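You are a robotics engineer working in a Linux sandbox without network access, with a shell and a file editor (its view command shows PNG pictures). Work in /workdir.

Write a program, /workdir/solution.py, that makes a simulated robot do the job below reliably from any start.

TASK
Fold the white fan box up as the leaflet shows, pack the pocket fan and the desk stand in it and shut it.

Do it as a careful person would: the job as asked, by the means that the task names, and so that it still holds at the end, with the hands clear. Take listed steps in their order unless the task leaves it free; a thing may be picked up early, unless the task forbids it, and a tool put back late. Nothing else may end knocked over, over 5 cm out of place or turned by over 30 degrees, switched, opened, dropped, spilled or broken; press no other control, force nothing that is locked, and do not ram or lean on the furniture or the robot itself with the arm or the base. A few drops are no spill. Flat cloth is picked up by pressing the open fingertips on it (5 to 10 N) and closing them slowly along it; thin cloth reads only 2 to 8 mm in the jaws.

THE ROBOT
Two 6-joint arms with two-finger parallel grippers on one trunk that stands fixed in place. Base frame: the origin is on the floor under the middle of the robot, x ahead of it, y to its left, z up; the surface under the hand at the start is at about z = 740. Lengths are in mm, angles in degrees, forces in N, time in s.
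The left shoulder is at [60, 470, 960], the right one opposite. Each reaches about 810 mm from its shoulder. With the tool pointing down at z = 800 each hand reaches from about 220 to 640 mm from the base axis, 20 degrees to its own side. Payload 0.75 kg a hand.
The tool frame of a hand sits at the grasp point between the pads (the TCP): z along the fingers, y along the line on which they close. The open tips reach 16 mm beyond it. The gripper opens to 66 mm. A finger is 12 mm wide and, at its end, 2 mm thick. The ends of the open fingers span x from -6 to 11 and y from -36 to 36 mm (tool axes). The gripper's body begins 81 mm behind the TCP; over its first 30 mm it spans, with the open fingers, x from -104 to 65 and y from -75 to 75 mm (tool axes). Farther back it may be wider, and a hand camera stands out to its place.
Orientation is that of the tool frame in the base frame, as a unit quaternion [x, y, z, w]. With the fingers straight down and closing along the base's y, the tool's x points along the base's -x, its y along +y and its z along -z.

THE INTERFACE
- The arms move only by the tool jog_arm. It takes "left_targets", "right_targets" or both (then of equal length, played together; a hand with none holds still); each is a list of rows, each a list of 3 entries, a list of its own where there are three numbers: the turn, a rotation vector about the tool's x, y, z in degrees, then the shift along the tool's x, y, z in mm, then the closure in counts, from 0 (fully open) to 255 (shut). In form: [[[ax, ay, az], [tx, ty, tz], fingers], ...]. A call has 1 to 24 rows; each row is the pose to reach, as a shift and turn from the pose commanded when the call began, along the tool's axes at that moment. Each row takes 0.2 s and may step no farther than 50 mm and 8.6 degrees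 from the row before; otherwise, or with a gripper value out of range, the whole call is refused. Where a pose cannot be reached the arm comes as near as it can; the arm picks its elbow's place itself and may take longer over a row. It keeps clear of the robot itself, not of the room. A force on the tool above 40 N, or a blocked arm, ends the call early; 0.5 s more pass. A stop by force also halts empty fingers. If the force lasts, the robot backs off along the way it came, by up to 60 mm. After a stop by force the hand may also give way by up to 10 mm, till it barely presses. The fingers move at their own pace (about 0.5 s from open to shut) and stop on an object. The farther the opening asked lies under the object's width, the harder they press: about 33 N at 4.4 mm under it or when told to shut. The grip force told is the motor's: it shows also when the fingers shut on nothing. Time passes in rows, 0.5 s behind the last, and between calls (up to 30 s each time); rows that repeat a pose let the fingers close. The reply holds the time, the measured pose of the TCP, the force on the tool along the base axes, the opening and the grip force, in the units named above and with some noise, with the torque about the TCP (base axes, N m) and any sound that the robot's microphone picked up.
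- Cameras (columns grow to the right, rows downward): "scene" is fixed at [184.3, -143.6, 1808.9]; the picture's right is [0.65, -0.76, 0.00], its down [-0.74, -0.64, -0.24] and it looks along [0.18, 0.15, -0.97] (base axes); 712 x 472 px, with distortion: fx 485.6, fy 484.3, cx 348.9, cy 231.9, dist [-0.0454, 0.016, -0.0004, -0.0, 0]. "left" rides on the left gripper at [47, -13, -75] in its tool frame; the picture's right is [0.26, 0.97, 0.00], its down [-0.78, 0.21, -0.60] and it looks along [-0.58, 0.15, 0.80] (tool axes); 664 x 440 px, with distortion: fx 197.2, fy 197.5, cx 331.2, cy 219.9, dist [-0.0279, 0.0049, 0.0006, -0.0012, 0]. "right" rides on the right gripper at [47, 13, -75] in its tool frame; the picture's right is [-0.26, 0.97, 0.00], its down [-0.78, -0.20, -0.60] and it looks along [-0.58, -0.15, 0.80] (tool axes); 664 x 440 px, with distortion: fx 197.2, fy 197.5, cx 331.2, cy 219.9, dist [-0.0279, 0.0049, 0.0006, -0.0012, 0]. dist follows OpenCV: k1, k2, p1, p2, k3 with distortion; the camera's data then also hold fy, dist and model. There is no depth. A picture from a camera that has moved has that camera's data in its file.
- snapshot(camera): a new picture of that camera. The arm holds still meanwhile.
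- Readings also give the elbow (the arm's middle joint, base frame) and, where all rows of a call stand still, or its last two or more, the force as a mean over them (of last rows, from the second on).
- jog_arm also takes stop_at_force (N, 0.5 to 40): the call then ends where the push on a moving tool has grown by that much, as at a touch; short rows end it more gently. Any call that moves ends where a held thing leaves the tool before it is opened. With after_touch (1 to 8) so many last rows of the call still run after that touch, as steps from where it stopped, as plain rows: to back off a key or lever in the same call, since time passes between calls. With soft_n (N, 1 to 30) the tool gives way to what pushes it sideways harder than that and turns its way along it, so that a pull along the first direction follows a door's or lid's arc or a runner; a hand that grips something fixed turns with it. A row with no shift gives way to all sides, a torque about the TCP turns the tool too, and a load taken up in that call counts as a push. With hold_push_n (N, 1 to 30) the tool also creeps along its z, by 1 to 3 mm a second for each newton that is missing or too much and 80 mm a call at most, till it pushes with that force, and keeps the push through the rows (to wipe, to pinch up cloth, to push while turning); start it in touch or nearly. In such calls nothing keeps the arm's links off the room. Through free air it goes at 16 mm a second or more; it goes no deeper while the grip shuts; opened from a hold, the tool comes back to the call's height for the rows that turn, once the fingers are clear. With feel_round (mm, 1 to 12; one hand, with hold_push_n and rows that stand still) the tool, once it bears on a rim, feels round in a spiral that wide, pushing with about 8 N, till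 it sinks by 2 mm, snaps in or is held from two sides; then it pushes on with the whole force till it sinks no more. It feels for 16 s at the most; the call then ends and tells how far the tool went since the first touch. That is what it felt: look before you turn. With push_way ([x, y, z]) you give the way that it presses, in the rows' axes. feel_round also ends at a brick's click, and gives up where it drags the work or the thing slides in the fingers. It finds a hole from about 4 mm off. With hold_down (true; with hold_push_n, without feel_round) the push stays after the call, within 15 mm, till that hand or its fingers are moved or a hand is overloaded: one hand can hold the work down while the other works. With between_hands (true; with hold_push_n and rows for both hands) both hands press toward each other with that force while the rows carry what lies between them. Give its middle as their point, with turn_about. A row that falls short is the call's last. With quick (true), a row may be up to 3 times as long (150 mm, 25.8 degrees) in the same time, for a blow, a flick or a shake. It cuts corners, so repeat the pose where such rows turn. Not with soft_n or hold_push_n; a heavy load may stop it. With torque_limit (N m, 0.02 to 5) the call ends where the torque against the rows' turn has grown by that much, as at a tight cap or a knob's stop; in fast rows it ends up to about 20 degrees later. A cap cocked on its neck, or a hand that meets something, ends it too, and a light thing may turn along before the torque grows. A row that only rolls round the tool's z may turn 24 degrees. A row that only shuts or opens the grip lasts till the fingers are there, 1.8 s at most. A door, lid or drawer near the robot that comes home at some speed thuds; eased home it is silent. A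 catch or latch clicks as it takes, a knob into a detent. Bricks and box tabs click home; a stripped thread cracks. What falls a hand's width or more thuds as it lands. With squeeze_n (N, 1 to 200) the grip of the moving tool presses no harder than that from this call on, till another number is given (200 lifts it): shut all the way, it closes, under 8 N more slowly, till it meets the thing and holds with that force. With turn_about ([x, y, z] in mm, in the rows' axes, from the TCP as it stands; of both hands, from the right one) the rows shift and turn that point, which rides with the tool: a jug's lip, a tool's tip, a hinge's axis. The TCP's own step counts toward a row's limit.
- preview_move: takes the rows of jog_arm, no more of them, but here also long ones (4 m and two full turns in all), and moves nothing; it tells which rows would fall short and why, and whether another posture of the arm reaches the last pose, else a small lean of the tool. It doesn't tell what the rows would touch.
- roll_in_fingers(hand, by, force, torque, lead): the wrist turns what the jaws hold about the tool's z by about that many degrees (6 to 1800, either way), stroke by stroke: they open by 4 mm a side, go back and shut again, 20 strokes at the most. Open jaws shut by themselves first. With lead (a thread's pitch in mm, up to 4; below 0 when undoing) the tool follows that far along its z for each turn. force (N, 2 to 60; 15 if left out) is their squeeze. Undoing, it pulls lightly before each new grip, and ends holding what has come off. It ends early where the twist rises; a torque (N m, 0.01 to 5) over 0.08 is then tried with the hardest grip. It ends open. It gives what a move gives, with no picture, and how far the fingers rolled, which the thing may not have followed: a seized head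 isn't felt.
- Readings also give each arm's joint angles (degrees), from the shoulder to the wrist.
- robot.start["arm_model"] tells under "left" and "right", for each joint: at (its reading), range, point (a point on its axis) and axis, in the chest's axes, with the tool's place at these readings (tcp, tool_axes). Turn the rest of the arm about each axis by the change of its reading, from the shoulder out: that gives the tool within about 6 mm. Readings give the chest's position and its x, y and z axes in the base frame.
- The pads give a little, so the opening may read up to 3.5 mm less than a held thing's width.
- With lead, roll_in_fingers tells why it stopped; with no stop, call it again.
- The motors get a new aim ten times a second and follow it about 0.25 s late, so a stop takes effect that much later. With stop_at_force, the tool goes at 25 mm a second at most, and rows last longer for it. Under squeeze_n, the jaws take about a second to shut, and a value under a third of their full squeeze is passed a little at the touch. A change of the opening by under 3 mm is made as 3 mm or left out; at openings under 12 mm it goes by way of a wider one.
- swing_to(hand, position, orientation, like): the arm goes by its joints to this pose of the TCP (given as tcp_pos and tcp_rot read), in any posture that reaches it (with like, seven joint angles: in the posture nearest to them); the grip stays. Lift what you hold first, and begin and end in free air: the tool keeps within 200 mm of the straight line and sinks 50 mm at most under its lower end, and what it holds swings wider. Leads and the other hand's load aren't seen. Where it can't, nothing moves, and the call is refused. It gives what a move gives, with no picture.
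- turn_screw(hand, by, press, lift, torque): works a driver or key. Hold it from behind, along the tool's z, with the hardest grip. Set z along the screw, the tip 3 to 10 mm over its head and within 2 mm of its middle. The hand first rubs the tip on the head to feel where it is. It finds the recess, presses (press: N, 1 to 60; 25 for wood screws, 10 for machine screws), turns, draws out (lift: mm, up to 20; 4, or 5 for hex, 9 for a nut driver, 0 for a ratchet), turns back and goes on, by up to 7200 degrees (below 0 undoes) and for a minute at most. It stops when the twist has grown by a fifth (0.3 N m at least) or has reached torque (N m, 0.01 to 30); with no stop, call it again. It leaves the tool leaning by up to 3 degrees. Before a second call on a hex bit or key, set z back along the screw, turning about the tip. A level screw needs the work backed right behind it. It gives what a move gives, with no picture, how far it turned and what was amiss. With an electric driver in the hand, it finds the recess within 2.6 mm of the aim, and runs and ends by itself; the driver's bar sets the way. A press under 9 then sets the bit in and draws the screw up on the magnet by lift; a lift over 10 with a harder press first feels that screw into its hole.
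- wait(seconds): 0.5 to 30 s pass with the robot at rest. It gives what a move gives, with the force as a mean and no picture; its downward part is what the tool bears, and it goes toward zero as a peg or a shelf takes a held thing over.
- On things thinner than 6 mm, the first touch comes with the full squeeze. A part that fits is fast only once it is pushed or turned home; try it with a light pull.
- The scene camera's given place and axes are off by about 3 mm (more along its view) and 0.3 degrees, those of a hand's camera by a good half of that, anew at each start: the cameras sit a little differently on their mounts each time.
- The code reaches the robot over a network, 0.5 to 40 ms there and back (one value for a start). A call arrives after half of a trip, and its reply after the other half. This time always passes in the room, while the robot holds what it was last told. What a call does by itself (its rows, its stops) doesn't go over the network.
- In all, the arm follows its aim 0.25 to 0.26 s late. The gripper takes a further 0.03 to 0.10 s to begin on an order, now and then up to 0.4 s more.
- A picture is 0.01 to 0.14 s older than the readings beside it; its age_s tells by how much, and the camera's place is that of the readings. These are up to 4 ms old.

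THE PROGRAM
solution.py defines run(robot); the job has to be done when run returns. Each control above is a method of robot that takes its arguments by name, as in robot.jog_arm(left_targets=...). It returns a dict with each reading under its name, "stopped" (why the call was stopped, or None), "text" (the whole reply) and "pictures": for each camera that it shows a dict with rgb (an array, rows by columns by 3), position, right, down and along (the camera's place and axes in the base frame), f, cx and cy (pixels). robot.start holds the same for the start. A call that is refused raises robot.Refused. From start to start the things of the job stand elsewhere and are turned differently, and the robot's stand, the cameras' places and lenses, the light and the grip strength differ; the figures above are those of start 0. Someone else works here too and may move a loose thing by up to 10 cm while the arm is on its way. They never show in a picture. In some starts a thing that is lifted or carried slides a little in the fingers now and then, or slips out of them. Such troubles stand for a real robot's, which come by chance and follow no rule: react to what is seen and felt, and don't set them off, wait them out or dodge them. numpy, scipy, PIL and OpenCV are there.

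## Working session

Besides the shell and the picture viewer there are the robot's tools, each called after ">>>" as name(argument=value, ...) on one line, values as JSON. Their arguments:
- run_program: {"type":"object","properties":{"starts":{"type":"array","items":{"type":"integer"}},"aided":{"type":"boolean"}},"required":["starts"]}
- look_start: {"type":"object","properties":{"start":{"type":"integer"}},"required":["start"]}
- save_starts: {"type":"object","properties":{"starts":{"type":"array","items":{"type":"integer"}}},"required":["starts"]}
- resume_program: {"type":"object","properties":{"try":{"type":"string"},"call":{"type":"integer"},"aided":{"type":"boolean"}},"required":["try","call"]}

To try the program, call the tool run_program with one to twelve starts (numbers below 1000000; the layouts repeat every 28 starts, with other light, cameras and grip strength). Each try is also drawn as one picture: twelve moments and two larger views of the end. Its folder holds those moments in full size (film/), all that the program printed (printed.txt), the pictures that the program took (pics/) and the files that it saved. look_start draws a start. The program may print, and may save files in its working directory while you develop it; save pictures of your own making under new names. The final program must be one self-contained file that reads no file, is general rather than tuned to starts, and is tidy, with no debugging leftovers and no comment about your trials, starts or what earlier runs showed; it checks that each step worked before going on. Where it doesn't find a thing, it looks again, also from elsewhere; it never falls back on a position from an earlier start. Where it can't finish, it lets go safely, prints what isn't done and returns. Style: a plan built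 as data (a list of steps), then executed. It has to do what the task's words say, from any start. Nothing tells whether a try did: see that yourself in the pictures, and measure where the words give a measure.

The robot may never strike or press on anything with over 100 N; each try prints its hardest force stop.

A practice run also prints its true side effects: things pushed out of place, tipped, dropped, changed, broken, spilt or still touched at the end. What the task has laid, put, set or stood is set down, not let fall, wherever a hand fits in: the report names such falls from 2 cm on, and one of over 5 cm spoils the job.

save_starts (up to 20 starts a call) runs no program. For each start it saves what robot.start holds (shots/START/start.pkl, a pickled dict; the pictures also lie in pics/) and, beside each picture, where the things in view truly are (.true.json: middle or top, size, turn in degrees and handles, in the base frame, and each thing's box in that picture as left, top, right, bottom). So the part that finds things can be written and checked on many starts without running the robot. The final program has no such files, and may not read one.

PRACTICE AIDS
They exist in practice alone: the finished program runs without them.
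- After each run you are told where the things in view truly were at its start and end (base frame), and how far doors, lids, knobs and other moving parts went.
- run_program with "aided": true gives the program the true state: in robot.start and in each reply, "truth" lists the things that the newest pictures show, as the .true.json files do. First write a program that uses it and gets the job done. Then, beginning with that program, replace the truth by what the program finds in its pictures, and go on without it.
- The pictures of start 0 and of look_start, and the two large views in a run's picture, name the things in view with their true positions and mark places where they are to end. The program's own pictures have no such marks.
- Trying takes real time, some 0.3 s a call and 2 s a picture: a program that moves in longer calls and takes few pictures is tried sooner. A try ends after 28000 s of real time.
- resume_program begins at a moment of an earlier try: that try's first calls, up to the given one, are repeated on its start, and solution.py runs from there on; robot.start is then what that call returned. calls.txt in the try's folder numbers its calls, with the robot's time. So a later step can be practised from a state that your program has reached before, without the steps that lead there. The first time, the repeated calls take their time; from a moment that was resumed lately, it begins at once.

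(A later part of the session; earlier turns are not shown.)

View /tmp/m.png

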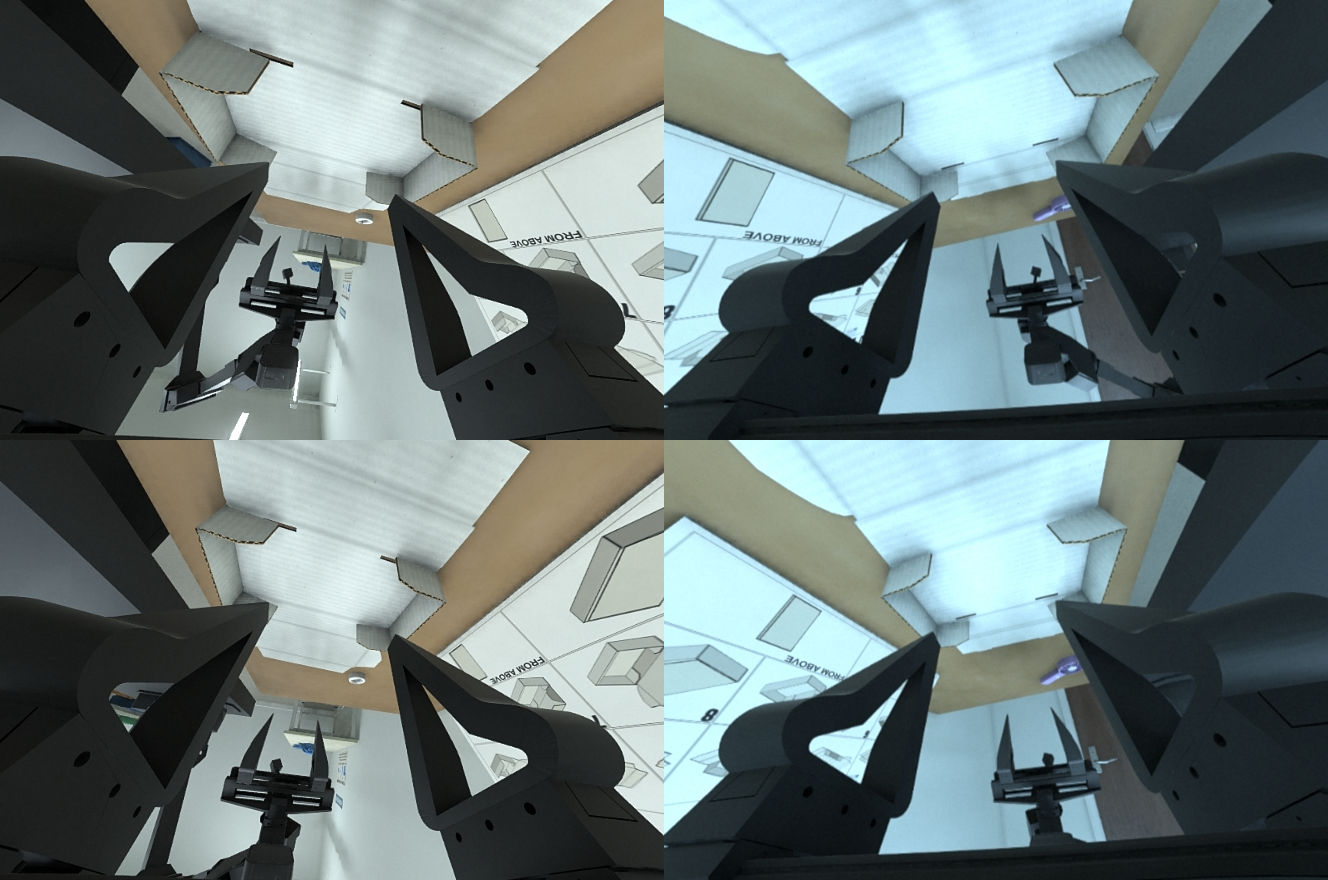

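```bash
cd /workdir; ls; ls dev; wc -l dev/*.py
```

```text
dev
pics
runs
shots
solution.py
start0
__pycache__
blank_top.npy
cal2.py
cal3.py
cal4.py
chains.pkl
cmdfit.py
core.py
dry.py
exp12.py
fing.py
jl.py
leaf.py
lg.py
lib.py
maps.py
mont.py
o
ops.py
show.py
vis.py
   20 dev/cal2.py
   25 dev/cal3.py
   27 dev/cal4.py
   22 dev/cmdfit.py
  148 dev/core.py
   21 dev/dry.py
   35 dev/exp12.py
   41 dev/fing.py
    6 dev/jl.py
    9 dev/leaf.py
    9 dev/lg.py
  114 dev/lib.py
   12 dev/maps.py
   14 dev/mont.py
  234 dev/ops.py
   15 dev/show.py
  103 dev/vis.py
  855 total
```

```bash
cd /workdir; cat dev/lib.py; cat dev/core.py
```

```text
import numpy as np, pickle, json, cv2
from scipy.spatial.transform import Rotation as Rot
np.set_printoptions(precision=1,suppress=True,linewidth=200)
def pose(p=(0,0,0),R=None):
    T=np.eye(4);T[:3,3]=p
    if R is not None:T[:3,:3]=R
    return T
def inv(T):
    return pose(-T[:3,:3].T@T[:3,3],T[:3,:3].T)
def rexp(v): return cv2.Rodrigues(np.asarray(v,float))[0]
def rlog(R): return Rot.from_matrix(R).as_rotvec()
def rx(a): return rexp([np.radians(a),0,0])
def ry(a): return rexp([0,np.radians(a),0])
def rz(a): return rexp([0,0,np.radians(a)])
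def app(T,P): return np.asarray(P,float)@T[:3,:3].T+T[:3,3]
DOWN=np.diag([-1.,1,-1])
def blend(A,B,t):
    return pose(A[:3,3]*(1-t)+B[:3,3]*t,A[:3,:3]@rexp(t*rlog(A[:3,:3].T@B[:3,:3])))
def diff(A,B):
    return np.r_[A[:3,3]-B[:3,3],np.degrees(rlog(A[:3,:3]@B[:3,:3].T))]
J6=[0,1,3,4,5,6]
class Chain:
    def __init__(s,m,chest=(0,0,960)):
        s.q0=np.radians(m['at'])[J6];s.lim=np.radians(m['range'])[J6]
        s.pt=np.array(m['point'])[J6]+chest;s.ax=np.array(m['axis'])[J6];s.ax/=np.linalg.norm(s.ax,axis=1)[:,None]
        s.T0=pose(np.array(m['tcp'])+chest,Rot.from_matrix(np.array(m['tool_axes']).T).as_matrix())
    def fk(s,q,full=False):
        M=np.eye(4);pts=[];axs=[]
        for i in range(6):
            pts.append(app(M,s.pt[i]));axs.append(M[:3,:3]@s.ax[i])
            R=rexp(s.ax[i]*(q[i]-s.q0[i]));M=M@pose(s.pt[i]-R@s.pt[i],R)
        T=M@s.T0
        return (T,np.array(pts),np.array(axs)) if full else T
    def jac(s,q):
        T,p,a=s.fk(q,True)
        return T,np.vstack([np.cross(a,T[:3,3]-p).T,a.T])
    def ik(s,G,q):
        q=np.array(q,float);W=np.array([1,1,1,200,200,200.])
        for _ in range(40):
            T,J=s.jac(q);e=np.r_[G[:3,3]-T[:3,3],rlog(G[:3,:3]@T[:3,:3].T)]*W
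            if np.abs(e).max()<.02:break
            J=J*W[:,None];d=np.linalg.solve(J.T@J+25*np.eye(6),J.T@e)
            q=np.clip(q+d*min(1,.4/np.abs(d).max()),s.lim[:,0],s.lim[:,1])
        return q,np.linalg.norm(e)
def cam_pose(p):
    return pose(p['position'],Rot.from_matrix(np.array([p['right'],p['down'],p['along']]).T).as_matrix())
def project(p,q):
    z=np.maximum(q[...,2],1e-3);x=q[...,0]/z;y=q[...,1]/z;k1,k2,p1,p2,k3=p['dist'];r=np.minimum(x*x+y*y,6)
    s=1+k1*r+k2*r*r+k3*r**3
    return np.stack([p['f']*(x*s+2*p1*x*y+p2*(r+2*x*x))+p['cx'],p['fy']*(y*s+p1*(r+2*y*y)+2*p2*x*y)+p['cy']],-1)
def rays(p,px):
    K=np.array([[p['f'],0,p['cx']],[0,p['fy'],p['cy']],[0,0,1]])
    n=cv2.undistortPointsIter(np.asarray(px,float).reshape(-1,1,2),K,np.asarray(p['dist'],float),None,None,(3,30,1e-6)).reshape(-1,2)
    return np.c_[n,np.ones(len(n))]
def read_pose(r,h): return pose(r[h+'_tcp_pos'],Rot.from_quat(r[h+'_tcp_rot']).as_matrix())
def read_q(r,h): return np.radians(r[h+'_joint angles'])[J6]
def truth_box(tr):
    T={t['name'].replace('white fan box','').strip():t for t in tr}
    b=T[''];a=b['yaw']+180
    f,k=T.get('inner wall'),T.get('lid flap') or T.get('lid')
    if f and k and abs(f['now'])<1 and f['centre'][2]<743 and k['centre'][2]<743:
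        w=np.array(f['centre'])-k['centre'];a=np.degrees(np.arctan2(w[1],w[0]))-90
    return pose([b['centre'][0],b['centre'][1],b['centre'][2]-1],rz(a))
SHORT={'front wall':'front','wall top':'rim','inner wall':'inner','back wall':'back','lid flap':'flap','left side':'Fs','right side':'Ns','left front ear':'Ffe','right front ear':'Nfe','left back ear':'Fbe','right back ear':'Nbe','left lid wing':'Fw','right lid wing':'Nw'}
SEEN={}
def truth_line(tr):
    o=[]
    for t in sorted(tr,key=lambda t:t['name']):
        n=t['name'].replace('white fan box','').strip()
        if n=='': o.insert(0,'| %d,%d,%d y%.0f'%(*t['centre'],(t['yaw']+360)%360-180)+(f" tilt{t['tilt']}" if t['tilt'] else ''))
        elif 'now' in t and abs(t['now']-SEEN.get(n,0))>=1.5: o.append(f"{SHORT.get(n,n)}={t['now']:.0f}");SEEN[n]=t['now']
    return ' '.join(o)
class Rig:
    def __init__(s,robot):
        s.robot=robot;s.r=robot.start;s.log=[];s.shots=[];s.n=0
        s.ch={h:Chain(robot.start['arm_model'][h]) for h in('left','right')} if 'arm_model' in robot.start else pickle.load(open('/workdir/dev/chains.pkl','rb'))
        s.cmd={h:read_pose(s.r,h) for h in s.ch};s.grip={h:0 for h in s.ch}
    def take(s,r,kind):
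        s.n+=1
        if 'left_tcp_pos' in r:s.r=r
        s.log.append(dict(kind=kind,cmd={h:s.cmd[h].copy() for h in s.cmd},grip=dict(s.grip),r={k:v for k,v in r.items() if k not in('pictures',)}))
        if r.get('stopped'):print('STOP',s.n,r['stopped'])
        for l in r['text'].split('\n'):
            if not l.startswith(('left_','right_','time','chest','left joints','right joints','taken','stop')) and l.strip():print('  >>',s.n,l[:200])
        return r
    def meas(s,h): return read_pose(s.r,h)
    def q(s,h): return read_q(s.r,h)
    def swing(s,h,T):
        r=s.robot.swing_to(hand=h,position=T[:3,3].tolist(),orientation=Rot.from_matrix(T[:3,:3]).as_quat().tolist())
        s.cmd[h]=T.copy();return s.take(r,'swing')
    def rows(s,paths,**kw):
        n=max(len(p) for p in paths.values())
        for i in range(0,n,24):
            a={}
            for h,p in paths.items():
                p=(list(p)+[p[-1]]*(n-len(p)))[i:i+24];I=inv(s.cmd[h])
                a[h+'_targets']=[[np.degrees(rlog((I@T)[:3,:3])).tolist(),(I@T)[:3,3].tolist(),int(g)] for T,g in p]
                s.cmd[h],s.grip[h]=p[-1][0].copy(),p[-1][1]
            r=s.take(s.robot.jog_arm(**a,**kw),'jog')
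            if r['stopped']:break
        return r
    def path(s,h,Ts,grip=None,step=30,turn=8,hold=0):
        g=s.grip[h] if grip is None else grip;A=s.cmd[h];out=[]
        for B in Ts:
            d=diff(B,A);n=max(1,int(np.ceil(max(np.linalg.norm(d[:3])/step,np.linalg.norm(d[3:])/turn))))
            out+=[(blend(A,B,(k+1)/n),g) for k in range(n)];A=B
        return out+[(A,g)]*hold
    def move(s,h,Ts,**kw): return s.rows({h:s.path(h,Ts,**kw)})
    def snap(s,c,tag=''):
        r=s.take(s.robot.snapshot(camera=c),'snap');p=r['pictures'][c]
        s.shots.append(dict(cam=c,tag=tag,n=s.n,pic=p,r={k:v for k,v in s.r.items() if k!='pictures'},truth=r.get('truth'),cmd={h:s.cmd[h].copy() for h in s.cmd}))
        return p
    def wait(s,t): return s.take(s.robot.wait(seconds=t),'wait')
    def save(s): pickle.dump(dict(log=s.log,shots=s.shots,start=s.robot.start),open('log.pkl','wb'))
from vis import *
from scipy.optimize import least_squares
TIP=pose([0,0,16.5])
SAG=np.array([0,.114,.125,.6,.2,.8]);RUB=np.array([.03,.88,.5,.17,.26,.15]);STIFF=np.array([3,4.4,4,.85,2.5,.6])
HANDS=('left','right')
def aim(yaw,lean=0,roll=0): return rz(yaw)@ry(-lean)@DOWN@rz(roll)
class Unreachable(Exception):pass
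class Arm:
    def __init__(s,name,start):
        s.name=name;s.ch=Chain(start['arm_model'][name]);s.off=np.zeros(6);s.tool=TIP.copy()
        s.mount=inv(read_pose(start,name))@cam_pose(start['pictures'][name]);s.camfix=np.eye(4)
        s.read(start);s.cmd=s.ch.fk(s.q);s.want=s.q.copy();s.way=np.zeros(6);s.grip=0;s.push=np.zeros(3);s.bias=np.zeros((2,6))
    def read(s,r):
        q=read_q(r,s.name);T,J=s.ch.jac(q);J=J[:3];s.q=q+J.T@np.linalg.solve(J@J.T+9000*np.eye(3),np.array(r[s.name+'_tcp_pos'])-T[:3,3])
        s.force=np.array(r[s.name+'_ft_force']);s.width=r[s.name+'_grip_width']
    def tip(s,q=None): return s.ch.fk((s.q if q is None else q)+s.off)@s.tool
    def eye(s,q=None): return s.ch.fk((s.q if q is None else q)+s.off)@s.mount@s.camfix
    def solve(s,T,q):
        q,e=s.ch.ik(T@inv(s.tool),q+s.off);q=q-s.off
        if e>1 or q[2]<np.radians(14) or (q<s.ch.lim[:,0]+.04).any() or (q>s.ch.lim[:,1]-.04).any():raise Unreachable(f'{s.name} {T[:3,3]} q={np.degrees(q)} e={e:.1f}')
        return q
    def order(s,q,way,push):
        T,p,a=s.ch.fk(q,True)
        def torque(x,f,j):t=(a*np.cross(x-p,f)).sum(1)/1000;t[j+1:]=0;return t
        g=sum(torque(x,[0,0,-9.81*m],j) for m,x,j in((.8,(p[1]+p[2])/2,1),(.75,.4*p[2]+.6*p[3],2),(.4,(p[3]+p[4])/2,3),(.1,(p[4]+p[5])/2,4),(.8,app(T,[-15,0,-95]),5)))
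        b=np.where(way>0,s.bias[0],s.bias[1])*np.abs(way)
        return s.ch.fk(q+np.radians(RUB*way-SAG*g+b+torque(app(T,TIP[:3,3]),push,5)/STIFF))
    def load(s):
        """The force that the tip exerts, from how far the joints trail their aim."""
        T,p,a=s.ch.fk(s.q,True);J=np.cross(a,app(T,TIP[:3,3])-p)/1000/STIFF[:,None];w=np.array([3,1,1,1,1,.3])[:,None]
        return s.push+np.linalg.lstsq(J*w,np.degrees(s.want-s.q)*w[:,0],rcond=None)[0]
    def plan(s,pts,step,turn):
        """pts: (tip pose, opening or None, push or None) -> rows"""
        A=s.tip(s.want);rows=[];q=s.want;g=s.grip;f=s.push;way=s.way
        for B,w,F in pts:
            B=A if B is None else B;G=g if w is None else 255*(1-w/66);F=f if F is None else np.array(F,float)
            d=diff(B,A);n=max(1,int(np.ceil(max(np.linalg.norm(d[:3])/step,np.linalg.norm(d[3:])/turn))))
            for k in np.arange(1,n+1)/n:
                q1=s.solve(blend(A,B,k),q);dq=np.degrees(q1-q);way=np.clip(way+dq/.06,-1,1);q=q1
                rows.append((s.order(q,way,f+(F-f)*k),g+(G-g)*k))
            A,g,f=B,G,F
        s.want,s.way,s.push=q,way,f
        return rows
class Bot:
    def __init__(s,robot):
        s.arm={h:Arm(h,robot.start) for h in HANDS};s.n=0;s.scenefix=np.eye(4);s.box=None;s.folds={};s.attach(robot)
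    def attach(s,robot):s.robot=robot;s.log=[];s.shots=[];s.states={};s.r=robot.start;s.out=open('out.txt','a',buffering=1)
    def say(s,*a):print(s.n,*a,file=s.out)
    def take(s,r):
        s.n+=1;s.r=r
        if 'left_tcp_pos' in r:
            for a in s.arm.values():a.read(r)
        s.log.append(dict(n=s.n,r={k:v for k,v in r.items() if k not in('pictures','text')},**{h:dict(q=a.q,want=a.want,cmd=a.cmd,push=a.push,tip=a.tip(),goal=a.tip(a.want)) for h,a in s.arm.items()}))
        for l in r['text'].split('\n'):
            if not l.startswith(('left_','right_','time','chest','left joints','right joints','taken','stops so')) and l.strip():s.say('>>',l[:220])
        s.keep();return r
    def keep(s):s.states[s.n]=pickle.dumps({k:v for k,v in s.__dict__.items() if k not in('robot','log','shots','out','r','states')})
    def swing(s,h,T):
        a=s.arm[h];q=a.solve(T,a.q);C=a.ch.fk(q)
        r=s.robot.swing_to(hand=h,position=C[:3,3].tolist(),orientation=Rot.from_matrix(C[:3,:3]).as_quat().tolist(),like=np.insert(np.degrees(q),2,0).tolist())
        a.cmd=C;a.way=np.zeros(6);a.push=np.zeros(3);s.take(r);a.want=a.q.copy();s.keep()
    def play(s,rows,**kw):
        n=max(map(len,rows.values()));rows={h:[(s.arm[h].cmd,s.arm[h].grip)]+r+r[-1:]*(n-len(r)) for h,r in rows.items()}
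        fine={h:[] for h in rows}
        for i in range(n):
            D=[diff(r[i+1][0],r[i][0]) for r in rows.values()];m=max(1,int(np.ceil(max(max(np.linalg.norm(d[:3])/48,np.linalg.norm(d[3:])/8.4) for d in D))))
            for h,r in rows.items():fine[h]+=[(blend(r[i][0],r[i+1][0],(k+1)/m),r[i+1][1]) for k in range(m)]
        n=len(fine[h]);size=int(np.ceil(n/np.ceil(n/24)))
        for i in range(0,n,size):
            arg={}
            for h,r in fine.items():
                a=s.arm[h];I=inv(a.cmd);r=r[i:i+size]
                arg[h+'_targets']=[[np.degrees(rlog((I@T)[:3,:3])).tolist(),(I@T)[:3,3].tolist(),int(round(g))] for T,g in r];a.cmd,a.grip=r[-1]
            r=s.take(s.robot.jog_arm(**arg,**kw))
            if r['stopped']:
                s.sync()
                s.keep();return r
            if 'out of reach' in r['text']:raise RuntimeError('out of reach')
        return r
    def sync(s):
        for a in s.arm.values():a.want=a.q.copy();a.way=np.zeros(6);a.push=np.zeros(3);a.cmd=a.order(a.q,a.way,a.push)
    def go(s,step=30,turn=7,hold=0,kw={},**paths):
        rows={h:s.arm[h].plan([(p,None,None) if isinstance(p,np.ndarray) else (tuple(p)+(None,None))[:3] for p in pts],step,turn) for h,pts in paths.items()}
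        n=max(map(len,rows.values()))
        return s.play({h:r+r[-1:]*(n-len(r)+hold) for h,r in rows.items()},**kw)
    def settle(s,*hands,tol=1.,tries=3):
        for _ in range(tries):
            rows={}
            for h in hands:
                a=s.arm[h];e=np.degrees(a.want-a.q)
                if np.linalg.norm(diff(a.tip(),a.tip(a.want))[:3])<tol:continue
                for j in range(6):
                    if abs(a.way[j])>.9:a.bias[int(a.way[j]<0),j]=np.clip(a.bias[int(a.way[j]<0),j]+.6*e[j],-.5,.5)
                a.way=np.where(np.abs(e)>.07,np.sign(e),0);rows[h]=[(a.order(a.want,a.way,a.push),a.grip)]
            if not rows:break
            s.play(rows)
    def snap(s,c,tag=''):
        r=s.take(s.robot.snapshot(camera=c));p=r['pictures'][c]
        v=dict(cam=c,tag=tag,n=s.n,pic=p,q={h:a.q for h,a in s.arm.items()},truth=r.get('truth'),eye=cam_pose(p)@s.scenefix if c=='scene' else s.arm[c].eye(),tips={h:a.tip() for h,a in s.arm.items()},box=s.box,folds=dict(s.folds))
        s.shots.append(v);return v
    def state(s,tag='',hs='lr',tr=True):
        I=inv(s.box);f=lambda x,p=1:','.join(f'{v:.{p}f}' for v in x)
        s.say(tag,*[f"{h[0]}:{f((I@a.tip())[:3,3])} e{f(I[:3,:3]@diff(a.tip(),a.tip(a.want))[:3])} w{a.width:.0f} F{f(I[:3,:3]@a.load())}" for h,a in s.arm.items() if h[0] in hs],truth_line(s.r.get('truth',[])) if tr else '')
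    def save(s):pickle.dump(dict(log=s.log,shots=s.shots),open('log.pkl','wb'));pickle.dump(s.states,open('states.pkl','wb'))
    def mark(s):
        pickle.dump({k:v for k,v in s.__dict__.items() if k not in('robot','log','shots','out','r')},open(f'state{s.n}.pkl','wb'));s.say('MARK',s.n)
    def calibrate(s,views):
        obs=[]
        for v in views:
            C,n,rms,H=fit_view(v['pic'],inv(s.box)@v['eye'])
            if n>60 and rms<.5:
                cov=np.linalg.inv(H)*1.5**2+np.diag([.4,.4,.4,.08,.08,.08])**2;obs.append((v,C,np.linalg.cholesky(np.linalg.inv(cov)).T))
        B0=s.box
        def put(x):
            s.box=B0@pose([x[0],x[1],0],rz(x[2]));s.scenefix=twist(x[3:9])
            for a,y in zip(s.arm.values(),x[9:].reshape(2,12)):a.off=np.radians(y[:6]);a.camfix=twist(y[6:])
        sig=np.r_[50,50,20,3,3,5,.3,.3,.3,[1,1,1,2,2,2.5,2,2,2,.2,.2,.2]*2]
        def res(x):
            put(x);r=[x/sig]
            for v,C,W in obs:
                E=cam_pose(v['pic'])@s.scenefix if v['cam']=='scene' else s.arm[v['cam']].eye(v['q'][v['cam']])
                r.append(W@diff(inv(s.box@C)@E,np.eye(4)))
            return np.concatenate(r)
        f=least_squares(res,np.zeros(33),x_scale=sig,max_nfev=8);put(f.x)
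        s.say('cal',len(obs),len(views),np.linalg.norm(f.fun[33:].reshape(-1,6),axis=1),f.x[:3],f.x[9:21],f.x[21:])
def resume(robot,path,n=None):
    import glob
    st=pickle.load(open(path,'rb')) if n is None else pickle.loads(pickle.load(open(glob.glob(f'/workdir/runs/{path}*/states.pkl')[0],'rb'))[n])
    b=Bot.__new__(Bot);b.__dict__.update(st);b.attach(robot);return b
def at(b,u,v,z,yaw=0,lean=0,roll=0): return b.box@pose([u,v,z],aim(yaw,lean,roll))
PARK={'left':pose([300,400,950],aim(-20)),'right':pose([300,-400,950],aim(20))}
def begin(robot):
    b=Bot(robot);b.box=truth_box(robot.start['truth'])
    [b.swing(h,PARK[h]) for h in HANDS];V=[b.snap('scene')]
    c=b.box[:3,3]
    for h,sg in(('left',1),('right',-1)):
        for x,y,z,yaw,lean,roll in((330,200,130,-90,0,0),(400,160,90,-50,20,30),(330,60,130,-90,20,-50),(450,40,110,-45,35,-30),(320,-30,110,-80,30,40),(300,120,90,-120,10,0)):
            b.go(step=45,**{h:[pose([x,sg*y+.5*(c[1]-30),740+z],aim(sg*yaw,lean,sg*roll))]});V.append(b.snap(h))
        b.go(step=45,**{h:[PARK[h]]})
    b.calibrate(V);b.say('box err',diff(b.box,truth_box(b.r['truth'])));b.mark()
    return b

def tipat(b,u,v,z,R,finger=0,w=66):
    """Pose that puts the inner edge of one fingertip (finger=+-1 along the tool's y) at u,v,z."""
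    return b.box@pose(np.array([u,v,z])-R[:,1]*finger*w/2,R)
def corner(b,p,R,finger=0,w=66):
    """Pose that puts the lowest corner of one fingertip's inner edge at p (box frame)."""
    return b.box@pose(np.array(p,float)-R[:,1]*finger*w/2+R[:,0]*6*np.clip(R[2,0]*8,-1,1),R)
```

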